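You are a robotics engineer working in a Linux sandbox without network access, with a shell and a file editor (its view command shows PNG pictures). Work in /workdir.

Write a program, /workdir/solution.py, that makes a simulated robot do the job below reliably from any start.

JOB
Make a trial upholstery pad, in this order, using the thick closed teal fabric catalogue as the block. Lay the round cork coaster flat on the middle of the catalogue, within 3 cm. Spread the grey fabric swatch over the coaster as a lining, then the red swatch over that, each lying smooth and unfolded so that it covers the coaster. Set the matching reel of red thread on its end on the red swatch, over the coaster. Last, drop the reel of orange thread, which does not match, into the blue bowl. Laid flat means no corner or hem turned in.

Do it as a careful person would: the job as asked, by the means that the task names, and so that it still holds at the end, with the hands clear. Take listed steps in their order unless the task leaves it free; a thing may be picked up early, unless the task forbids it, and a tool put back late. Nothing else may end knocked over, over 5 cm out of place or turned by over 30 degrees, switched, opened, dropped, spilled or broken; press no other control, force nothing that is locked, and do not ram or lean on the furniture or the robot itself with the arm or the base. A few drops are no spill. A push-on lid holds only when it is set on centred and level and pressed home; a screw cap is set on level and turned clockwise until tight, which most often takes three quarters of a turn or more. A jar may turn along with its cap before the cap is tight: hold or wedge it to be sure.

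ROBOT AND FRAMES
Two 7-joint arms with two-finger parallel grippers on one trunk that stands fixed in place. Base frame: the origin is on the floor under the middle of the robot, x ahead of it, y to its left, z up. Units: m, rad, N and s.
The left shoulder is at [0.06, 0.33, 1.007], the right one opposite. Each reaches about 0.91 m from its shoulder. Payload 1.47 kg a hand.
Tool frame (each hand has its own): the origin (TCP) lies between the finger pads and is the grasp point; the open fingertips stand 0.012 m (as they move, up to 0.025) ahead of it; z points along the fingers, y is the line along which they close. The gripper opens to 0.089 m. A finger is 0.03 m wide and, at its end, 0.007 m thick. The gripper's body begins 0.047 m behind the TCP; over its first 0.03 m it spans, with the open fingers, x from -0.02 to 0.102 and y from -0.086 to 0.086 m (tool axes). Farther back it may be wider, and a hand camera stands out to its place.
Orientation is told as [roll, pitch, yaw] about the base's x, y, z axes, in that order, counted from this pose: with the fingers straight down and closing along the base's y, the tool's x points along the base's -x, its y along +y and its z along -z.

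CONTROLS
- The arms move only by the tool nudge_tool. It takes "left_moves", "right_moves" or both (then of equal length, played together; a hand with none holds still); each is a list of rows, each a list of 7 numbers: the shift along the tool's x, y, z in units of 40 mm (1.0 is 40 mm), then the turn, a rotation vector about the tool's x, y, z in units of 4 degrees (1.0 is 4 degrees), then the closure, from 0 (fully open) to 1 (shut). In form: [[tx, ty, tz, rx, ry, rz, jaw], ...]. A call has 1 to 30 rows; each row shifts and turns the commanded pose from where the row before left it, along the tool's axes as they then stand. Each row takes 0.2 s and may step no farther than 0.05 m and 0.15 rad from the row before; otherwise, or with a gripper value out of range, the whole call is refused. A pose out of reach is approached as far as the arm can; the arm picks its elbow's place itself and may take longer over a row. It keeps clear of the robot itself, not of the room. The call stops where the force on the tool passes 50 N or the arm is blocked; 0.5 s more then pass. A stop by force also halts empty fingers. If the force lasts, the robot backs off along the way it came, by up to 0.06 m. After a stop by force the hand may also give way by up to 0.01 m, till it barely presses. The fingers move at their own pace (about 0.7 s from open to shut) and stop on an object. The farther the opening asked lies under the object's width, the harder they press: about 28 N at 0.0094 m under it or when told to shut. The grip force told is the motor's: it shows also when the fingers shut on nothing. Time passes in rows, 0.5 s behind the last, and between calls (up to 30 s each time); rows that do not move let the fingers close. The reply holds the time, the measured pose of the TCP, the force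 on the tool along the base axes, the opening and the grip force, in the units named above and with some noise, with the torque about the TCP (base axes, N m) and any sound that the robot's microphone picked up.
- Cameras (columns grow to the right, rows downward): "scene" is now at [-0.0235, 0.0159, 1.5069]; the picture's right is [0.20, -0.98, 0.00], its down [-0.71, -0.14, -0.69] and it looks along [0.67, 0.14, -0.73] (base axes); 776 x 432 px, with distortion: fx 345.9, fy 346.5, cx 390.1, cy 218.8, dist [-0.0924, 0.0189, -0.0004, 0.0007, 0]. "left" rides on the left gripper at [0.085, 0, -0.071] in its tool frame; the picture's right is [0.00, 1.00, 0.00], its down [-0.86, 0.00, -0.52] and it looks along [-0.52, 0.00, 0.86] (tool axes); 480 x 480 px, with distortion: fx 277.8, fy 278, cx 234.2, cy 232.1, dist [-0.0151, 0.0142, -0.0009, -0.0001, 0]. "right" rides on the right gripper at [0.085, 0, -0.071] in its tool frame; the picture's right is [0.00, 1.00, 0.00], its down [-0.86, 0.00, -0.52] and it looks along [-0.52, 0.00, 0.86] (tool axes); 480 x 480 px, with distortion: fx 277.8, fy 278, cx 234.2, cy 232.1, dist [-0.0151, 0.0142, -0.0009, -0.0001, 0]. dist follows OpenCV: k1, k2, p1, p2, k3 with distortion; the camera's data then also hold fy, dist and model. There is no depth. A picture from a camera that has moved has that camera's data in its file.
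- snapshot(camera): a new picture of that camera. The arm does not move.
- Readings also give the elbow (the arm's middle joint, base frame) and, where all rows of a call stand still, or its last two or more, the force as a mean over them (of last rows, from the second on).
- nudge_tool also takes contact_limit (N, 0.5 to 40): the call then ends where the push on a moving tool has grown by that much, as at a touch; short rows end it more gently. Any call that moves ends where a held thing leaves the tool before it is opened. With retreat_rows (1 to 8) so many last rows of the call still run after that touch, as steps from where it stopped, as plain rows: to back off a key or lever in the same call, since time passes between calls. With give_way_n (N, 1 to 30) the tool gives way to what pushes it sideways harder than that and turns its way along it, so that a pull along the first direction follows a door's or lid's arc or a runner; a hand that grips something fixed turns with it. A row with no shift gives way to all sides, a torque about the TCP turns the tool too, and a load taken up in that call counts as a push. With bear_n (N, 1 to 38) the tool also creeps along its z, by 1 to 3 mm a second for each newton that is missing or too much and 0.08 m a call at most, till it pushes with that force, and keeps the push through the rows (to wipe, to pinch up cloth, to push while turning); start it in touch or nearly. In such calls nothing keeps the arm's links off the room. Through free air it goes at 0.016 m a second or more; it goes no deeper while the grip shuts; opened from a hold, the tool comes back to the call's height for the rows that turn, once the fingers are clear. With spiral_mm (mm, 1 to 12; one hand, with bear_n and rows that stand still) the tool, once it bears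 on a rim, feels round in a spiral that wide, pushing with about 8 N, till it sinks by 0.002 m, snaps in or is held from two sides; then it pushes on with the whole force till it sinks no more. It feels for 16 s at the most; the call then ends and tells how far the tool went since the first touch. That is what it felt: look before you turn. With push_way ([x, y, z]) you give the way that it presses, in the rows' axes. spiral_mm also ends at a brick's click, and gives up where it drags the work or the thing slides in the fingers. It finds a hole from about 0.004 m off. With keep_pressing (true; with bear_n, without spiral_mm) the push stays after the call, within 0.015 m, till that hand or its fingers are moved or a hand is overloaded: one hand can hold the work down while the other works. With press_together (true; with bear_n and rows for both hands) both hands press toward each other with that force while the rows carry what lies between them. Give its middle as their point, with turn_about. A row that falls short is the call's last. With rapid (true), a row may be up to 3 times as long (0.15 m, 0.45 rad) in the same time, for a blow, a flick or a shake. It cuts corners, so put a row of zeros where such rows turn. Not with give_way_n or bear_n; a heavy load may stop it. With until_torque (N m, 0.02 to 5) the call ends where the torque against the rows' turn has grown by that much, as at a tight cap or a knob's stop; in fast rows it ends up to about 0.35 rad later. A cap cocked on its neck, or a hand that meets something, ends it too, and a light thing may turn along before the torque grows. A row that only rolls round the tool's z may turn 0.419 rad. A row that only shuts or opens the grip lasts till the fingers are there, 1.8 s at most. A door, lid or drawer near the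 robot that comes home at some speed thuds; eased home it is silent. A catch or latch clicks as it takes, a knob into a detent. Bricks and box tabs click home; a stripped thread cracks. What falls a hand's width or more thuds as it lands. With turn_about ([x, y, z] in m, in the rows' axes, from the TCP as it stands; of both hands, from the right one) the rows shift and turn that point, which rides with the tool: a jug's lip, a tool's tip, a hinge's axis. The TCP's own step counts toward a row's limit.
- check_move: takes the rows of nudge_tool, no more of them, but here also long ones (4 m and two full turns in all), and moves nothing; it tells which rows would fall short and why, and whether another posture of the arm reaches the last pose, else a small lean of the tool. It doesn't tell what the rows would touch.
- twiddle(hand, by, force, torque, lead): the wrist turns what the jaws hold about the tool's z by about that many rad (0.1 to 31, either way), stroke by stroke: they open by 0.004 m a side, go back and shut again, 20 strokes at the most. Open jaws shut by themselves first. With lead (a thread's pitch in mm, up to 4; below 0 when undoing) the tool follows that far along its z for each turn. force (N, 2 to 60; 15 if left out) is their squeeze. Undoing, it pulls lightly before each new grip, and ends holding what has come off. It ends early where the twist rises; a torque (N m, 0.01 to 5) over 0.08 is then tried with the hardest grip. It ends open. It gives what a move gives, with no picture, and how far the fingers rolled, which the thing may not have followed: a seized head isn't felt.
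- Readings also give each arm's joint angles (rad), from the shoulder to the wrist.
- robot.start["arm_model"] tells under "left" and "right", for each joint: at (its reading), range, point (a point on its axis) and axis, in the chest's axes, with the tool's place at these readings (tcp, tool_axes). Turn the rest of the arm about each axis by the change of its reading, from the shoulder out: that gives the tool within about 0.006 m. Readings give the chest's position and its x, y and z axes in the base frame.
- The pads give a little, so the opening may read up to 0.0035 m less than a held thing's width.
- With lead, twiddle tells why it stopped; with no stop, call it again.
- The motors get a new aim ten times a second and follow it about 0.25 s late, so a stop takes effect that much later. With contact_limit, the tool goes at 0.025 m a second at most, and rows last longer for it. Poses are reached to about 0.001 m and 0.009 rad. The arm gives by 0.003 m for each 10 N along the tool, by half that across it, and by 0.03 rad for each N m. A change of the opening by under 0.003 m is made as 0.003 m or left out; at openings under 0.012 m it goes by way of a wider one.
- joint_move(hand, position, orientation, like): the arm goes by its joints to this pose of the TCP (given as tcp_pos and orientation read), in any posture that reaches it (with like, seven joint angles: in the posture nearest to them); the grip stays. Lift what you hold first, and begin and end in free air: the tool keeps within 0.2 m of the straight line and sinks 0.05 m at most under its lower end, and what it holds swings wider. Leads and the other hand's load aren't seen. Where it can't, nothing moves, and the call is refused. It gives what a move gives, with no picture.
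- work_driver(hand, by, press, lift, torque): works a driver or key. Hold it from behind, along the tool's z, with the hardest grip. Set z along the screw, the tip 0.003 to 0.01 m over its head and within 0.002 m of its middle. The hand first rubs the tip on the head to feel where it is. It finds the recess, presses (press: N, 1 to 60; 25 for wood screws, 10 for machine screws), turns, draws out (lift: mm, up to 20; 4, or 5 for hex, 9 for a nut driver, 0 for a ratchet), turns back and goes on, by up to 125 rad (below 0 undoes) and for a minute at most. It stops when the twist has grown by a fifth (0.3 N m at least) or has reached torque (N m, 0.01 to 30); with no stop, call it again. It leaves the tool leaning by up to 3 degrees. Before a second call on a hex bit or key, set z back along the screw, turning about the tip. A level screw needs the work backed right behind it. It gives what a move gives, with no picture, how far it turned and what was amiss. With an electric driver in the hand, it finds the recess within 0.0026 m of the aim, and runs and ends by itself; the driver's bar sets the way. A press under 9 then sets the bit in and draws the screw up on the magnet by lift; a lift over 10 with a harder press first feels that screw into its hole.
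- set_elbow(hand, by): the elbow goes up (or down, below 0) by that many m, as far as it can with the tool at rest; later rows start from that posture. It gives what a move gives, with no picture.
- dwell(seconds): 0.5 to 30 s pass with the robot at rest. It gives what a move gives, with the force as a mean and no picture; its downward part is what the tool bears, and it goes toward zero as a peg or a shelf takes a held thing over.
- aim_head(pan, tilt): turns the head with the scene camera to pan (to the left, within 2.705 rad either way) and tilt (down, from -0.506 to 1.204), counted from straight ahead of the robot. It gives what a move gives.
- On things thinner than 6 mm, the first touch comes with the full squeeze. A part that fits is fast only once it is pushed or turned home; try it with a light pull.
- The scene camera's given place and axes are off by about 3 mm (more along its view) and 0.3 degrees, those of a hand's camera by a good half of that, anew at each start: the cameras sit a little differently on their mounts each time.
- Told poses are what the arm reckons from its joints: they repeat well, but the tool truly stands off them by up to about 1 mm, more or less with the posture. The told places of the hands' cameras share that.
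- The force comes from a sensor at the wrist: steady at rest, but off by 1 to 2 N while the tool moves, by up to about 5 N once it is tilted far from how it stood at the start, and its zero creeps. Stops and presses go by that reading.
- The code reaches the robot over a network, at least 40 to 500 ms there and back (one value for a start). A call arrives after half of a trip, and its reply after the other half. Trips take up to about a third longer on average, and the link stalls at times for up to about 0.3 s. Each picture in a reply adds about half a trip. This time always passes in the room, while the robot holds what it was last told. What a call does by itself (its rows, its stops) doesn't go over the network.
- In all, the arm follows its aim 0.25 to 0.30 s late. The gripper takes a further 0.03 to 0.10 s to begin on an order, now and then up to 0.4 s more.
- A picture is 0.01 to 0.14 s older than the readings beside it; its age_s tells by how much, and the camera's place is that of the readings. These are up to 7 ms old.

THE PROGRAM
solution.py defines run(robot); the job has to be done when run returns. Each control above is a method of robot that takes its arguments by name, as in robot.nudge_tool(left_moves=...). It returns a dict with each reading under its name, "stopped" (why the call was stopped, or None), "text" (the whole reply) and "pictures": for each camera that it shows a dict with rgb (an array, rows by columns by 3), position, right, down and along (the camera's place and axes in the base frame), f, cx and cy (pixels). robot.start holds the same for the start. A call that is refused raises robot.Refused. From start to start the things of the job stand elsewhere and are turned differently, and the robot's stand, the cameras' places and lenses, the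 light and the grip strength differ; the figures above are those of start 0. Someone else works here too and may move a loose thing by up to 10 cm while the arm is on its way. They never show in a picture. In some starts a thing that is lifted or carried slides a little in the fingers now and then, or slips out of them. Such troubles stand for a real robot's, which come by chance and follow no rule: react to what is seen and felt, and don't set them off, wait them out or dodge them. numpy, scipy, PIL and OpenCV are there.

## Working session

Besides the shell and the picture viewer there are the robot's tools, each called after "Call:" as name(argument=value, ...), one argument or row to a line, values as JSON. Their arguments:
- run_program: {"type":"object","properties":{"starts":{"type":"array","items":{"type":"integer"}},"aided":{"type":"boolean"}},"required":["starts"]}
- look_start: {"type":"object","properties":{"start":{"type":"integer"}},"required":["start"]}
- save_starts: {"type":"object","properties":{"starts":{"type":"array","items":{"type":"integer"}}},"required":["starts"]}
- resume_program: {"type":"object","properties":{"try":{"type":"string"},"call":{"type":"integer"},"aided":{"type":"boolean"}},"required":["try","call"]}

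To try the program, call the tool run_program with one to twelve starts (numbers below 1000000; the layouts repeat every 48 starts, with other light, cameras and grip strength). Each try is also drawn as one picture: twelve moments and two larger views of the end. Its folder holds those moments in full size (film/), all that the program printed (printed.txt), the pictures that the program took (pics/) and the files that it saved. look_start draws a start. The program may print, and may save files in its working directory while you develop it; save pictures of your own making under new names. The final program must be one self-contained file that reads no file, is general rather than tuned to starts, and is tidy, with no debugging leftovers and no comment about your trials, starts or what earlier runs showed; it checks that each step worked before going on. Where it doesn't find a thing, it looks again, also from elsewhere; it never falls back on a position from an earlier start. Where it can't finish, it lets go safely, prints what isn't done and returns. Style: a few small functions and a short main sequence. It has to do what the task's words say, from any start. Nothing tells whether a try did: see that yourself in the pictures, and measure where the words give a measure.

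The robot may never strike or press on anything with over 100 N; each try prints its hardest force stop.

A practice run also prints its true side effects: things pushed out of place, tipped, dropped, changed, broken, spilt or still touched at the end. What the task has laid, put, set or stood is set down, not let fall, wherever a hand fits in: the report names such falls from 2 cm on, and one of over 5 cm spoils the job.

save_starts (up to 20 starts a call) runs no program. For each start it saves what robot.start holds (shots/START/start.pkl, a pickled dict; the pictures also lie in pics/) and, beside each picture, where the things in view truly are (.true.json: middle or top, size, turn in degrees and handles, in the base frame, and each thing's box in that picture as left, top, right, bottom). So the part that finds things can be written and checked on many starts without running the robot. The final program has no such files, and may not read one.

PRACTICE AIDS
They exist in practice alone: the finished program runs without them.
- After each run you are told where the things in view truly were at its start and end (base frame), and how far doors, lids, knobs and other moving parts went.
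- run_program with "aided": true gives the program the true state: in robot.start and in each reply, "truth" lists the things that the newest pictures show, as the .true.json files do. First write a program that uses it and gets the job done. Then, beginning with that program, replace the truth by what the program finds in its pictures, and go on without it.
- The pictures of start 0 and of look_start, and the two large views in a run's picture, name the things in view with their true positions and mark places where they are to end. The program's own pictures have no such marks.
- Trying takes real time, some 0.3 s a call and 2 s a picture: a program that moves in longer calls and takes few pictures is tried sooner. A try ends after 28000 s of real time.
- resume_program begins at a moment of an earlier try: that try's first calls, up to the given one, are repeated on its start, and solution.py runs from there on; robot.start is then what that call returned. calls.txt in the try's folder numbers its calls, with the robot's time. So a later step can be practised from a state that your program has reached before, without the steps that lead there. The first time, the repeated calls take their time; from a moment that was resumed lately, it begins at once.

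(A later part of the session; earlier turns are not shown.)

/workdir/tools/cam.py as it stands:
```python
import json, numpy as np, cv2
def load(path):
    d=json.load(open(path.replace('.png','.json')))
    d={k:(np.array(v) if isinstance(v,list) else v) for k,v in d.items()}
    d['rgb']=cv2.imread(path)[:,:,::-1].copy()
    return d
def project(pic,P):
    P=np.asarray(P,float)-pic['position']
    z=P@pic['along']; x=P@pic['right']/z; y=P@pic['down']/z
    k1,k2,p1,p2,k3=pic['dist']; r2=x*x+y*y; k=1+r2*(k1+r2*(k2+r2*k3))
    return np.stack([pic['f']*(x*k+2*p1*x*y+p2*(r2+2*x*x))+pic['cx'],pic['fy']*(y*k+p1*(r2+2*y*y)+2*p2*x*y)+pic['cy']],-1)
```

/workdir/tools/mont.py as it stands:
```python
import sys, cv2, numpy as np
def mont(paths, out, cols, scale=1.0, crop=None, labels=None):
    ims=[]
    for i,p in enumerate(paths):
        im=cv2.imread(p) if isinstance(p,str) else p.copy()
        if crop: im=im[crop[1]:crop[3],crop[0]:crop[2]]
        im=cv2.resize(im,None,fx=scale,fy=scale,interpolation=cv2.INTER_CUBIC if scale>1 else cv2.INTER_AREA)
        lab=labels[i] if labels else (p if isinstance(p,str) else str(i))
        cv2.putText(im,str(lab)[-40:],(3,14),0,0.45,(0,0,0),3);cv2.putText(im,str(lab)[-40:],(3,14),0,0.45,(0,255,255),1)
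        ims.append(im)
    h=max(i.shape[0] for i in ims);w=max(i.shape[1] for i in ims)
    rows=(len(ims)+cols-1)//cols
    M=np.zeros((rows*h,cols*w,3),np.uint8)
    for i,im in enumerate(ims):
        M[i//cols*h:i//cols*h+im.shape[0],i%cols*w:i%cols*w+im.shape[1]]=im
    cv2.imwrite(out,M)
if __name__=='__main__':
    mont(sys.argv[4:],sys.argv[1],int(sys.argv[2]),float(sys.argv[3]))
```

Call:
resume_program(
  try="runs/011_start0",
  call=64,
  aided=true,
)

```text
start 0: the program ran to its end; ended at 159 s after 34 calls; force stops 0; side effects: none; picture: runs/013_start0/film.png
truly, at the start (base frame, m): coaster middle [0.641, 0.383, 0.753], turned 28.0 degrees; fabric catalogue middle [0.589, 0.103, 0.764], turned -160.0 degrees; fabric swatch middle [0.796, 0.089, 0.751], its own corners [[0.729, 0.153, 0.751], [0.733, 0.024, 0.751], [0.862, 0.026, 0.751], [0.858, 0.155, 0.751]], 100% lying open; coaster top [0.641, 0.383, 0.756], turned 28.0 degrees; fabric swatch middle [0.796, -0.071, 0.751], its own corners [[0.734, -0.002, 0.752], [0.728, -0.132, 0.751], [0.857, -0.139, 0.751], [0.863, -0.009, 0.751]], 100% lying open; thread spool middle [0.696, -0.119, 0.771], turned 113.0 degrees; thread spool middle [0.68, -0.194, 0.771], turned -163.0 degrees; slop bowl middle [0.54, -0.319, 0.793], turned -142.0 degrees; fabric catalogue cover middle [0.591, 0.1, 0.776], turned to -0.0 degrees (shut 0.0, open 178.0)
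truly, at the end (base frame, m): fabric catalogue middle [0.589, 0.103, 0.764], turned -160.0 degrees; fabric swatch middle [0.593, 0.087, 0.783], its own corners [[0.531, 0.154, 0.779], [0.527, 0.024, 0.779], [0.656, 0.022, 0.778], [0.653, 0.151, 0.779]], 99% lying open; coaster top [0.594, 0.092, 0.784], turned 68.0 degrees; fabric swatch middle [0.587, 0.097, 0.786], its own corners [[0.513, 0.15, 0.779], [0.536, 0.023, 0.781], [0.658, 0.042, 0.781], [0.64, 0.169, 0.779]], 100% lying open; thread spool middle [0.696, -0.119, 0.771], turned 113.0 degrees; thread spool middle [0.68, -0.194, 0.771], turned -163.0 degrees; slop bowl middle [0.54, -0.319, 0.793], turned -142.0 degrees; fabric catalogue cover middle [0.591, 0.1, 0.776], turned to -0.0 degrees (shut 0.0, open 178.0); sewing drawer middle [0.67, 0.047, 0.637], slid to 0.0 (shut 0.0, open 0.32); fabric swatch middle [0.796, 0.249, 0.751], its own corners [[0.736, 0.32, 0.751], [0.726, 0.191, 0.751], [0.855, 0.179, 0.751], [0.865, 0.308, 0.752]], 100% lying open; scrubbing brush middle [0.94, 0.103, 0.792], turned -94.0 degrees; fabric swatch middle [0.796, 0.409, 0.751], its own corners [[0.728, 0.472, 0.751], [0.734, 0.343, 0.751], [0.863, 0.347, 0.751], [0.857, 0.476, 0.751]], 100% lying open; sticky lint roll middle [0.912, 0.3, 0.776], turned to -0.0 degrees (shut 0.0, open 360.0); spare sofa leg middle [0.8, -0.26, 0.879], turned -86.0 degrees; button jar middle [0.94, -0.1, 0.796], turned -90.0 degrees; spare corner block middle [0.8, -0.26, 0.769], turned -86.0 degrees
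truly, parts that move: fabric catalogue cover turns from 0 (shut) to 178 (open) degrees: -0 at the start, -0 to -0 on the way, -0 at the end; sewing drawer slides from 0 (shut) to 320 (open) mm: 0 at the start, 0 to 0 on the way, 0 at the end; dial turns from 0 (shut) to 355 (open) degrees: 0 at the start, 0 to 0 on the way, 0 at the end; sticky lint roll turns from 0 (shut) to 360 (open) degrees: -0 at the start, -0 to -0 on the way, -0 at the end

   SW [0.59, 0.161, 0.87] [[0.521, 0.162, 0.813], [0.562, 0.102, 0.911], [0.645, 0.122, 0.902], [0.645, 0.189, 0.808]] top 0.915 open 0.47
   SW [0.593, 0.087, 0.784] [[0.532, 0.154, 0.779], [0.527, 0.025, 0.779], [0.656, 0.022, 0.777], [0.653, 0.151, 0.779]] top 0.792 open 0.99
   SW [0.588, 0.12, 0.826] [[0.514, 0.145, 0.78], [0.555, 0.054, 0.857], [0.646, 0.074, 0.848], [0.64, 0.174, 0.779]] top 0.866 open 0.68
   SW [0.593, 0.087, 0.783] [[0.532, 0.154, 0.779], [0.527, 0.025, 0.779], [0.656, 0.022, 0.777], [0.653, 0.151, 0.779]] top 0.791 open 0.99
   SW [0.593, 0.087, 0.783] [[0.532, 0.154, 0.779], [0.527, 0.025, 0.779], [0.656, 0.022, 0.777], [0.653, 0.151, 0.779]] top 0.791 open 0.99
   SW [0.588, 0.094, 0.794] [[0.514, 0.145, 0.779], [0.556, 0.024, 0.782], [0.648, 0.037, 0.791], [0.642, 0.163, 0.779]] top 0.815 open 0.9
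   SW [0.593, 0.087, 0.783] [[0.532, 0.154, 0.779], [0.527, 0.025, 0.779], [0.656, 0.022, 0.778], [0.653, 0.151, 0.779]] top 0.79 open 1.0
   SW [0.588, 0.094, 0.788] [[0.514, 0.146, 0.779], [0.545, 0.021, 0.78], [0.651, 0.037, 0.781], [0.641, 0.165, 0.779]] top 0.801 open 0.94
   SW [0.593, 0.087, 0.783] [[0.532, 0.154, 0.779], [0.527, 0.025, 0.779], [0.656, 0.022, 0.778], [0.653, 0.151, 0.779]] top 0.79 open 1.0
   SW [0.588, 0.096, 0.786] [[0.514, 0.15, 0.779], [0.537, 0.023, 0.781], [0.657, 0.04, 0.781], [0.64, 0.168, 0.779]] top 0.795 open 1.0
   SW [0.588, 0.096, 0.786] [[0.514, 0.15, 0.779], [0.537, 0.023, 0.781], [0.657, 0.04, 0.781], [0.64, 0.168, 0.779]] top 0.795 open 1.0
   SW [0.593, 0.087, 0.783] [[0.532, 0.154, 0.779], [0.527, 0.025, 0.779], [0.656, 0.022, 0.778], [0.653, 0.151, 0.779]] top 0.79 open 1.0
   SW [0.593, 0.087, 0.783] [[0.532, 0.154, 0.779], [0.527, 0.025, 0.779], [0.656, 0.022, 0.778], [0.653, 0.151, 0.779]] top 0.79 open 1.0
   SW [0.588, 0.096, 0.786] [[0.514, 0.15, 0.779], [0.537, 0.023, 0.781], [0.657, 0.04, 0.781], [0.64, 0.168, 0.779]] top 0.795 open 1.0
pat            t=155.7 p=[0.5928 0.0518 0.8141] rpy=[ 0.002  0.613 -3.138] F=[-1.4  0.   2. ] w=0.0 g=22.3 stop=stopped in row 8 (right hand): the force on the tool changed by as much as was asked; the commanded pose now lies on the row's line, as far along as the tool got
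   SW [0.593, 0.087, 0.783] [[0.531, 0.154, 0.779], [0.527, 0.024, 0.779], [0.656, 0.022, 0.778], [0.653, 0.151, 0.779]] top 0.79 open 0.99
   SW [0.587, 0.097, 0.786] [[0.513, 0.15, 0.779], [0.536, 0.023, 0.781], [0.658, 0.042, 0.781], [0.64, 0.169, 0.779]] top 0.792 open 1.0
```

```bash
cd /workdir; head -3 runs/013_start0/printed.txt | cut -c1-200; python3 tools/mont.py view/m.jpg 4 0.8 $(ls runs/013_start0/pics/*_right.png | tail -n 4)
```

```text
ready          t=106.0 p=[ 0.4996 -0.2493  1.0001] rpy=[-0.002  0.403 -2.942] F=[-1.1 -0.2  0.4] w=0.0888 g=0.0 stop=None
[-0.227 -0.394  0.384  2.449  0.262  0.67  -0.213]
pinch          t=120.3 p=[ 0.7945 -0.1106  0.7804] rpy=[0.004 0.619 3.14 ] F=[-1.1 -1.   4.5] w=0.002 g=27.7 stop=None
```

View /workdir/view/m.jpg

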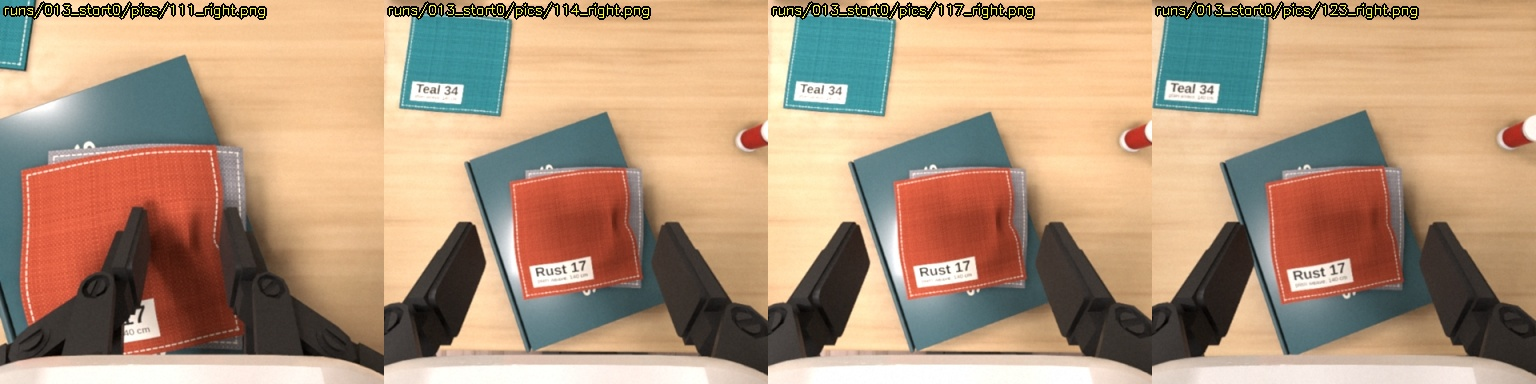

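```bash
cd /workdir; cat > tools/stats.py <<'E'
import sys,glob,json; sys.path.insert(0,'tools')
from cam import *
import matplotlib
E
python3 -c "import matplotlib" 2>&1; cat > tools/truth.py <<'E'
import json, numpy as np
def truth(s):
    seen={}
    for c in ['scene','left','right']:
        for t in json.load(open(f'/workdir/shots/{s}/pics/000_{c}.true.json'))['things']:
            if 'centre' in t: seen[(t['name'],tuple(t['centre']))]=t
    out={}
    g=lambda n:[t for k,t in seen.items() if k[0]==n]
    sw=sorted(g('fabric swatch'),key=lambda t:t['centre'][1])
    out['red'],out['grey']=sw[0],sw[1]
    out['coaster']=g('coaster')[0]; out['book']=g('fabric catalogue')[0]; out['bowl']=g('slop bowl')[0]
    out['reels']=g('thread spool')
    d=np.array(out['grey']['centre'])-out['red']['centre']; a=np.round((np.arctan2(d[1],d[0])-np.pi/2)/np.radians(15))*np.radians(15)
    out['n']=np.array([np.cos(a),np.sin(a),0]); out['t']=np.array([-np.sin(a),np.cos(a),0])
    return out
E
python3 - <<'E'
import sys; sys.path.insert(0,'tools')
from cam import *; from truth import truth
np.set_printoptions(precision=2,suppress=True,linewidth=200)
rng=np.random.default_rng(0)
def samp(p,c,r):
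    P=np.array(c)+np.c_[rng.uniform(-r,r,(200,2)),np.zeros(200)]
    uv=project(p,P).round().astype(int); H,W=p['rgb'].shape[:2]
    ok=(uv[:,0]>=0)&(uv[:,0]<W)&(uv[:,1]>=0)&(uv[:,1]<H)
    if ok.sum()<100: return np.full(3,np.nan)
    return np.median(cv2.blur(p['rgb'],(3,3))[uv[ok,1],uv[ok,0]].astype(float),0)
def f(c): l=np.log(c+8); return np.array([l[0]-l[1],l[2]-l[1],l[1]])
print('   wood rgb      | floor | grey | red | book | coaster | bowl   (dR/G, dB/G, dG)')
for s in range(0,48,2):
    p=load(f'shots/{s}/pics/000_scene.png'); T=truth(s); g=np.array(T['grey']['centre'])
    w=samp(p,g-T['n']*0.3+T['t']*0.3,0.04); fl=samp(p,g-T['n']*0.3+T['t']*0.52,0.04)
    print(s,w.astype(int),*[f(x)-f(w) for x in [fl,samp(p,g,0.03),samp(p,T['red']['centre'],0.03),samp(p,np.array(T['book']['centre'])+[0,0,.014],0.06),samp(p,T['coaster']['centre'],0.03),samp(p,T['bowl']['centre'],0.03)]])
E
```

```text
Traceback (most recent call last):
  File "<string>", line 1, in <module>
    import matplotlib
ModuleNotFoundError: No module named 'matplotlib'
   wood rgb      | floor | grey | red | book | coaster | bowl   (dR/G, dB/G, dG)
0 [232 195 160] [-0.02  0.12 -0.09] [-0.11  0.22 -0.31] [ 0.64 -0.12 -0.91] [-0.47  0.24 -0.71] [ 0.1  -0.17 -0.17] [-0.32  0.4  -0.74]
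2 [198 155 107] [-0.06  0.26  0.17] [-0.21  0.4  -0.19] [ 0.57  0.05 -0.8 ] [-0.53  0.39 -0.5 ] [ 0.01 -0.01 -0.01] [-0.39  0.53 -0.47]
4 [185 153 117] [-0.03  0.16 -0.03] [-0.11  0.23 -0.21] [ 0.67 -0.12 -0.83] [-0.43  0.26 -0.58] [ 0.09 -0.16 -0.1 ] [-0.3   0.38 -0.7 ]
6 [195 167 137] [-0.03  0.12 -0.11] [-0.12  0.22 -0.32] [ 0.67 -0.12 -0.96] [-0.4   0.22 -0.5 ] [ 0.1  -0.17 -0.17] [-0.32  0.37 -0.65]
8 [211 184 147] [-0.03  0.14 -0.1 ] [-0.12  0.23 -0.29] [-0.1   0.19 -0.24] [-0.47  0.25 -0.61] [ 0.1  -0.16 -0.17] [-0.29  0.39 -0.58]
10 [229 193 150] [-0.02  0.13 -0.06] [-0.14  0.23 -0.38] [ 0.66 -0.11 -0.98] [-0.47  0.25 -0.7 ] [ 0.09 -0.17 -0.19] [-0.3   0.38 -0.67]
12 [191 154 115] [-0.04  0.15 -0.14] [-0.14  0.27 -0.28] [ 0.64 -0.1  -0.88] [-0.51  0.3  -0.62] [ 0.08 -0.13 -0.11] [-0.33  0.43 -0.55]
14 [186 157 124] [-0.03  0.12 -0.09] [-0.13  0.23 -0.36] [ 0.66 -0.14 -0.96] [-0.44  0.21 -0.8 ] [ 0.1  -0.18 -0.22] [-0.33  0.38 -0.96]
16 [209 185 158] [-0.03  0.14 -0.22] [-0.14  0.25 -0.27] [ 0.63 -0.08 -0.87] [-0.52  0.28 -0.65] [ 0.09 -0.14 -0.13] [-0.37  0.42 -0.49]
18 [200 180 151] [-0.02  0.12 -0.11] [-0.12  0.22 -0.31] [ 0.08  0.18 -1.29] [-0.47  0.23 -0.71] [ 0.1  -0.17 -0.2 ] [-0.34  0.39 -0.67]
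20 [196 168 137] [-0.02  0.13 -0.15] [-0.12  0.24 -0.3 ] [ 0.65 -0.12 -0.91] [-0.51  0.24 -0.76] [ 0.11 -0.16 -0.19] [-0.33  0.4  -0.67]
22 [193 166 139] [-0.02  0.11 -0.08] [-0.13  0.22 -0.28] [ 0.65 -0.14 -0.9 ] [-0.45  0.22 -0.7 ] [ 0.1  -0.18 -0.21] [-0.27  0.35 -0.79]
24 [184 147 110] [-0.09  0.2  -0.08] [-0.19  0.28 -0.16] [ 0.58 -0.05 -0.77] [-0.59  0.31 -0.64] [ 0.03 -0.1  -0.04] [-0.42  0.47 -0.76]
26 [227 194 156] [-0.03  0.14 -0.09] [-0.12  0.24 -0.32] [ 0.66 -0.12 -0.94] [-0.5   0.27 -0.68] [ 0.1  -0.15 -0.17] [-0.3   0.4  -0.71]
28 [200 161 121] [-0.03  0.15 -0.12] [-0.12  0.24 -0.24] [ 0.64 -0.11 -0.86] [-0.53  0.27 -0.62] [ 0.09 -0.14 -0.08] [-0.34  0.41 -0.45]
30 [183 143  95] [-0.12  0.31  0.08] [-0.22  0.4  -0.13] [ 0.57  0.05 -0.75] [-0.53  0.4  -0.53] [0.01 0.   0.  ] [-0.42  0.56 -0.55]
32 [207 181 149] [-0.02  0.12 -0.17] [-0.12  0.22 -0.29] [ 0.55 -0.11 -0.92] [-0.53  0.25 -0.73] [ 0.1  -0.17 -0.15] [-0.33  0.38 -0.63]
34 [187 145 114] [-0.06  0.12  0.  ] [-0.16  0.23 -0.21] [ 0.62 -0.11 -0.84] [-0.5   0.25 -0.57] [ 0.06 -0.16 -0.07] [-0.34  0.36 -0.59]
36 [201 156 105] [-0.13  0.28  0.05] [-0.22  0.39 -0.17] [ 0.57  0.04 -0.78] [-0.54  0.4  -0.55] [-0.   -0.01 -0.01] [-0.43  0.56 -0.62]
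38 [227 197 164] [ 0.    0.1  -0.12] [-0.1   0.2  -0.32] [ 0.67 -0.13 -0.94] [-0.44  0.21 -0.73] [ 0.12 -0.17 -0.23] [-0.28  0.35 -0.88]
40 [218 185 146] [-0.02  0.14 -0.11] [-0.11  0.21 -0.35] [ 0.67 -0.13 -0.97] [-0.43  0.25 -0.68] [ 0.11 -0.16 -0.22] [-0.32  0.38 -0.73]
42 [223 194 153] [-0.04  0.16 -0.12] [-0.1   0.23 -0.37] [ 0.67 -0.13 -0.96] [-0.46  0.23 -0.59] [ 0.11 -0.17 -0.23] [-0.31  0.39 -0.73]
44 [219 195 163] [-0.01  0.12 -0.16] [-0.12  0.21 -0.31] [ 0.65 -0.1  -0.94] [-0.48  0.24 -0.66] [ 0.1  -0.17 -0.21] [-0.33  0.38 -0.8 ]
46 [194 161 126] [ 0.01  0.11 -0.02] [-0.12  0.24 -0.35] [ 0.66 -0.12 -0.93] [-0.44  0.26 -0.67] [ 0.09 -0.16 -0.17] [-0.37  0.42 -0.76]
```

```bash
cd /workdir; mkdir -p src; cat > src/a_base.py <<'E'
"""Make a trial upholstery pad: coaster, grey swatch, red swatch and red reel on the
catalogue, then the orange reel into the bowl."""
from collections import namedtuple
from itertools import product

import cv2
import numpy as np
from scipy.spatial.transform import Rotation

TABLE = 0.75                        # height of the table top
BOOK_TOP = TABLE + 0.028
BOOK = (0.22, 0.173)
COASTER_R, COASTER_H = 0.05, 0.006
SWATCH = 0.13
REEL_R, REEL_H = 0.014, 0.043
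BOWL_R, BOWL_H = 0.065, 0.085

OPEN = 0.0888                       # widest opening of the jaws
CAMERA = np.array([0.085, 0.0, -0.071])
UP = np.array([0.0, 0.0, 1.0])
FINGERS_DOWN = np.diag([-1.0, 1.0, -1.0])
rad = np.radians
norm = np.linalg.norm


class Trouble(Exception):
    """A step cannot be finished."""


# ---------------------------------------------------------------- geometry

def heading(angle):
    return np.array([np.cos(angle), np.sin(angle), 0.0])


def bearing(vector):
    return np.arctan2(vector[1], vector[0])


def wrap(angle, period=2 * np.pi):
    return (angle + period / 2) % period - period / 2


def at_height(point, z):
    return np.array([point[0], point[1], z])


def gap(a, b):
    """Horizontal distance."""
    return norm(np.subtract(a, b)[..., :2], axis=-1)


def aim(azimuth, lean=0.0, spin=0.0):
    """Tool axes with the fingers leaning towards azimuth; without spin the camera is on that side."""
    return Rotation.from_euler("ZYZ", [azimuth, -lean, np.pi + spin]).as_matrix() @ FINGERS_DOWN


def tip_ahead(width):
    """How far the fingertips stand ahead of the TCP at this opening."""
    return np.interp(width, [0, 0.02, 0.04, 0.06, 0.08, OPEN], [0.0244, 0.0254, 0.0243, 0.0214, 0.0158, 0.0124])


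def tips_at(point, axes, width):
    """The pose that puts the lowest edge of the fingertips at point."""
    low_side = -0.015 if axes[2, 0] > 0.02 else 0.0
    return point - axes @ [low_side, 0, tip_ahead(width)], axes

E
cat > src/b_arm.py <<'E'

# ---------------------------------------------------------------- the arms

class Arm:
    """One arm, moved by poses (position, axes[, opening]) in the base frame."""

    def __init__(self, robot, side):
        self.robot, self.side = robot, side
        self.sign = 1 if side == "left" else -1
        self.shoulder = np.array([0.06, 0.33 * self.sign, 1.007])
        self.read(robot.start)
        self.pos, self.axes, self.opening = self.true_pos, self.true_axes, self.width

    def read(self, reply):
        self.true_pos = np.array(reply[self.side + "_tcp_pos"])
        self.true_axes = Rotation.from_euler("xyz", reply[self.side + "_orientation"]).as_matrix() @ FINGERS_DOWN
        self.width = reply[self.side + "_width"]

    def outward(self, point):
        return bearing(point - self.shoulder)

    def slack(self, pos, axes, *_):
        """How far (m) a pose lies inside the arm's comfortable range."""
        wrist = pos - 0.247 * axes[:, 2] - self.shoulder
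        along = wrist @ axes[:, 2]
        stretch = np.hypot(along, norm(wrist - along * axes[:, 2]) - 0.076)
        return min(0.64 - stretch, norm(wrist[:2]) - 0.22)

    def rows(self, poses, step):
        """The nudge rows that lead through the poses, each with the pose at its end."""
        pos, axes, opening = self.pos, self.axes, self.opening
        for goal, goal_axes, *rest in poses:
            turn = Rotation.from_matrix(axes.T @ goal_axes).as_rotvec()
            count = int(max(norm(goal - pos) / step, norm(turn) / min(0.13, 5 * step))) + 1
            shift, widen = (goal - pos) / count, ((rest[0] if rest else opening) - opening) / count
            for _ in range(count):
                opening += widen
                row = [*(axes.T @ shift / 0.04), *np.degrees(turn / count / 4), np.clip(1 - opening / OPEN, 0, 1)]
                pos, axes = pos + shift, axes @ Rotation.from_rotvec(turn / count).as_matrix()
                yield [float(x) for x in row], (pos, axes, opening)

    def move(self, *poses, step=0.04, **options):
        """Go straight through the poses, at step metres a row. Returns why it stopped, or None."""
        plan = list(self.rows(poses, step))
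        for first in range(0, len(plan), 30):
            rows, ends = zip(*plan[first:first + 30])
            reply = self.robot.nudge_tool(**{self.side + "_moves": list(rows)}, **options)
            self.read(reply)
            self.pos, self.axes, self.opening = ends[-1]
            short = "out of reach" in reply["text"] and norm(self.pos - self.true_pos) > 0.006
            if reply["stopped"] or options.get("bear_n") or norm(self.pos - self.true_pos) > 0.003:
                self.pos = self.true_pos
            if Rotation.from_matrix(self.axes.T @ self.true_axes).magnitude() > 0.02:
                self.axes = self.true_axes
            if reply["stopped"] or short:
                return reply["stopped"] or "out of reach"
        return None

    def shift(self, vector, **options):
        return self.move((self.pos + vector, self.axes), **options)

    def grip(self, opening):
        return self.move((self.pos, self.axes, opening))

    def touch_down(self, depth, force=2.0):
        """Sink gently by depth at most. Returns whether something was touched."""
        return bool(self.shift(-depth * UP, step=0.003, contact_limit=force))

    def swing(self, pos, axes):
        """Go by the joints, through free air, into the natural posture for a pose."""
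        camera_side = wrap(bearing(axes[:, 0]) - self.outward(pos))
        like = [-self.sign * self.outward(pos), 0.2, 0.0, 2.0, 0.0, 1.0, self.sign * camera_side]
        angles = Rotation.from_matrix(axes @ FINGERS_DOWN).as_euler("xyz")
        self.read(self.robot.joint_move(hand=self.side, position=pos.tolist(), orientation=angles.tolist(),
                                        like=[float(x) for x in like]))
        arrived = norm(pos - self.true_pos) < 0.005
        self.pos, self.axes = (pos, axes) if arrived else (self.true_pos, self.true_axes)

    def view_pose(self, target, height, azimuth=None):
        """A pose whose camera has the target in the part of its picture above the fingers."""
        azimuth = self.outward(target) if azimuth is None else azimuth
        lean = np.interp(gap(target, self.shoulder), [0.4, 0.85], rad([12, 40]))
        axes = aim(azimuth, lean)
        eye = target + height * (UP - heading(azimuth) * np.tan(lean - rad(14)))
        return eye - axes @ CAMERA, axes

    def picture(self):
        return self.robot.snapshot(camera=self.side)["pictures"][self.side]

E
cat > dev/collect.py <<'E'

import json, pickle
def run(robot):
    L, Rr = Arm(robot, 'left'), Arm(robot, 'right')
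    pan = robot.start['head pan, tilt'][0]
    log = []
    def snap(cam, tag, width=None):
        r = robot.snapshot(camera=cam)
        p = r['pictures'][cam]
        log.append((tag, {k: v for k, v in p.items()}, r['truth'], width))
        return r['truth']
    for A in (L, Rr):
        az = pan + A.sign * rad(70)
        try:
            A.swing(at_height(A.shoulder + 0.36 * heading(az), 1.08), aim(az, rad(10)))
        except robot.Refused as e:
            print('refused', e)
        print(A.side, A.true_pos)
    robot.aim_head(pan=pan, tilt=0.85)
    T = snap('scene', 'survey') + robot.start['truth']
    get = lambda n: [np.array(t['centre']) for t in T if t['name'] == n and 'centre' in t]
    co, bk, bw = get('coaster')[0], get('fabric catalogue')[0], get('slop bowl')[0]
    sw = sorted({tuple(x) for x in get('fabric swatch')}, key=lambda p: p[1]); red, grey = np.array(sw[0]), np.array(sw[1])
    reels = [np.array(x) for x in {tuple(x) for x in get('thread spool')}]
    a = np.round((bearing(grey - red) - np.pi / 2) / rad(15)) * rad(15); n, t = heading(a), heading(a + np.pi / 2)
    edge = grey - n * 0.26 + t * 0.40
    def view(A, target, h, tag):
        why = A.move(A.view_pose(target, h))
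        if why: print(tag, why)
        snap(A.side, tag, A.width)
    view(L, edge, 0.30, 'edge'); view(L, co, 0.24, 'coaster'); view(L, bk, 0.32, 'book'); view(L, grey, 0.26, 'grey')
    az = pan + rad(70)
    if a == 0:
        L.swing(at_height(L.shoulder + 0.36 * heading(az), 1.08), aim(az, rad(10))); A = Rr
        A.move((at_height(A.shoulder + 0.36 * heading(0.4), 1.08), aim(0.4, rad(10))))
    else: A = L
    view(A, red, 0.26, 'red')
    for r in reels:
        axes = aim(a, rad(28))
        why = A.move((A.pos * [1, 1, 0] + [0, 0, 0.95], A.axes), (at_height(r, 0.79) - 0.12 * axes[:, 2], axes))
        if why: print('reel', why)
        snap(A.side, 'reel', A.width)
    A.shift(0.05 * UP)
    view(A, bw, 0.32, 'bowl')
    for i, (tag, p, tr, w) in enumerate(log):
        p['rgb'] = cv2.imencode('.png', p['rgb'])[1]
    pickle.dump((log, dict(coaster=co, book=bk, bowl=bw, red=red, grey=grey, reels=reels, a=a)), open('data.pkl', 'wb'))
E
cat src/a_base.py src/b_arm.py dev/collect.py > solution.py; python3 -c "
import solution as s, numpy as np
exec(open('dev/lib.py').read())
print(np.abs(s.aim(0.3,0.4,0.5)-aim(0.3,0.4,0.5)).max())"
```

```text
1.1102230246251565e-16
```

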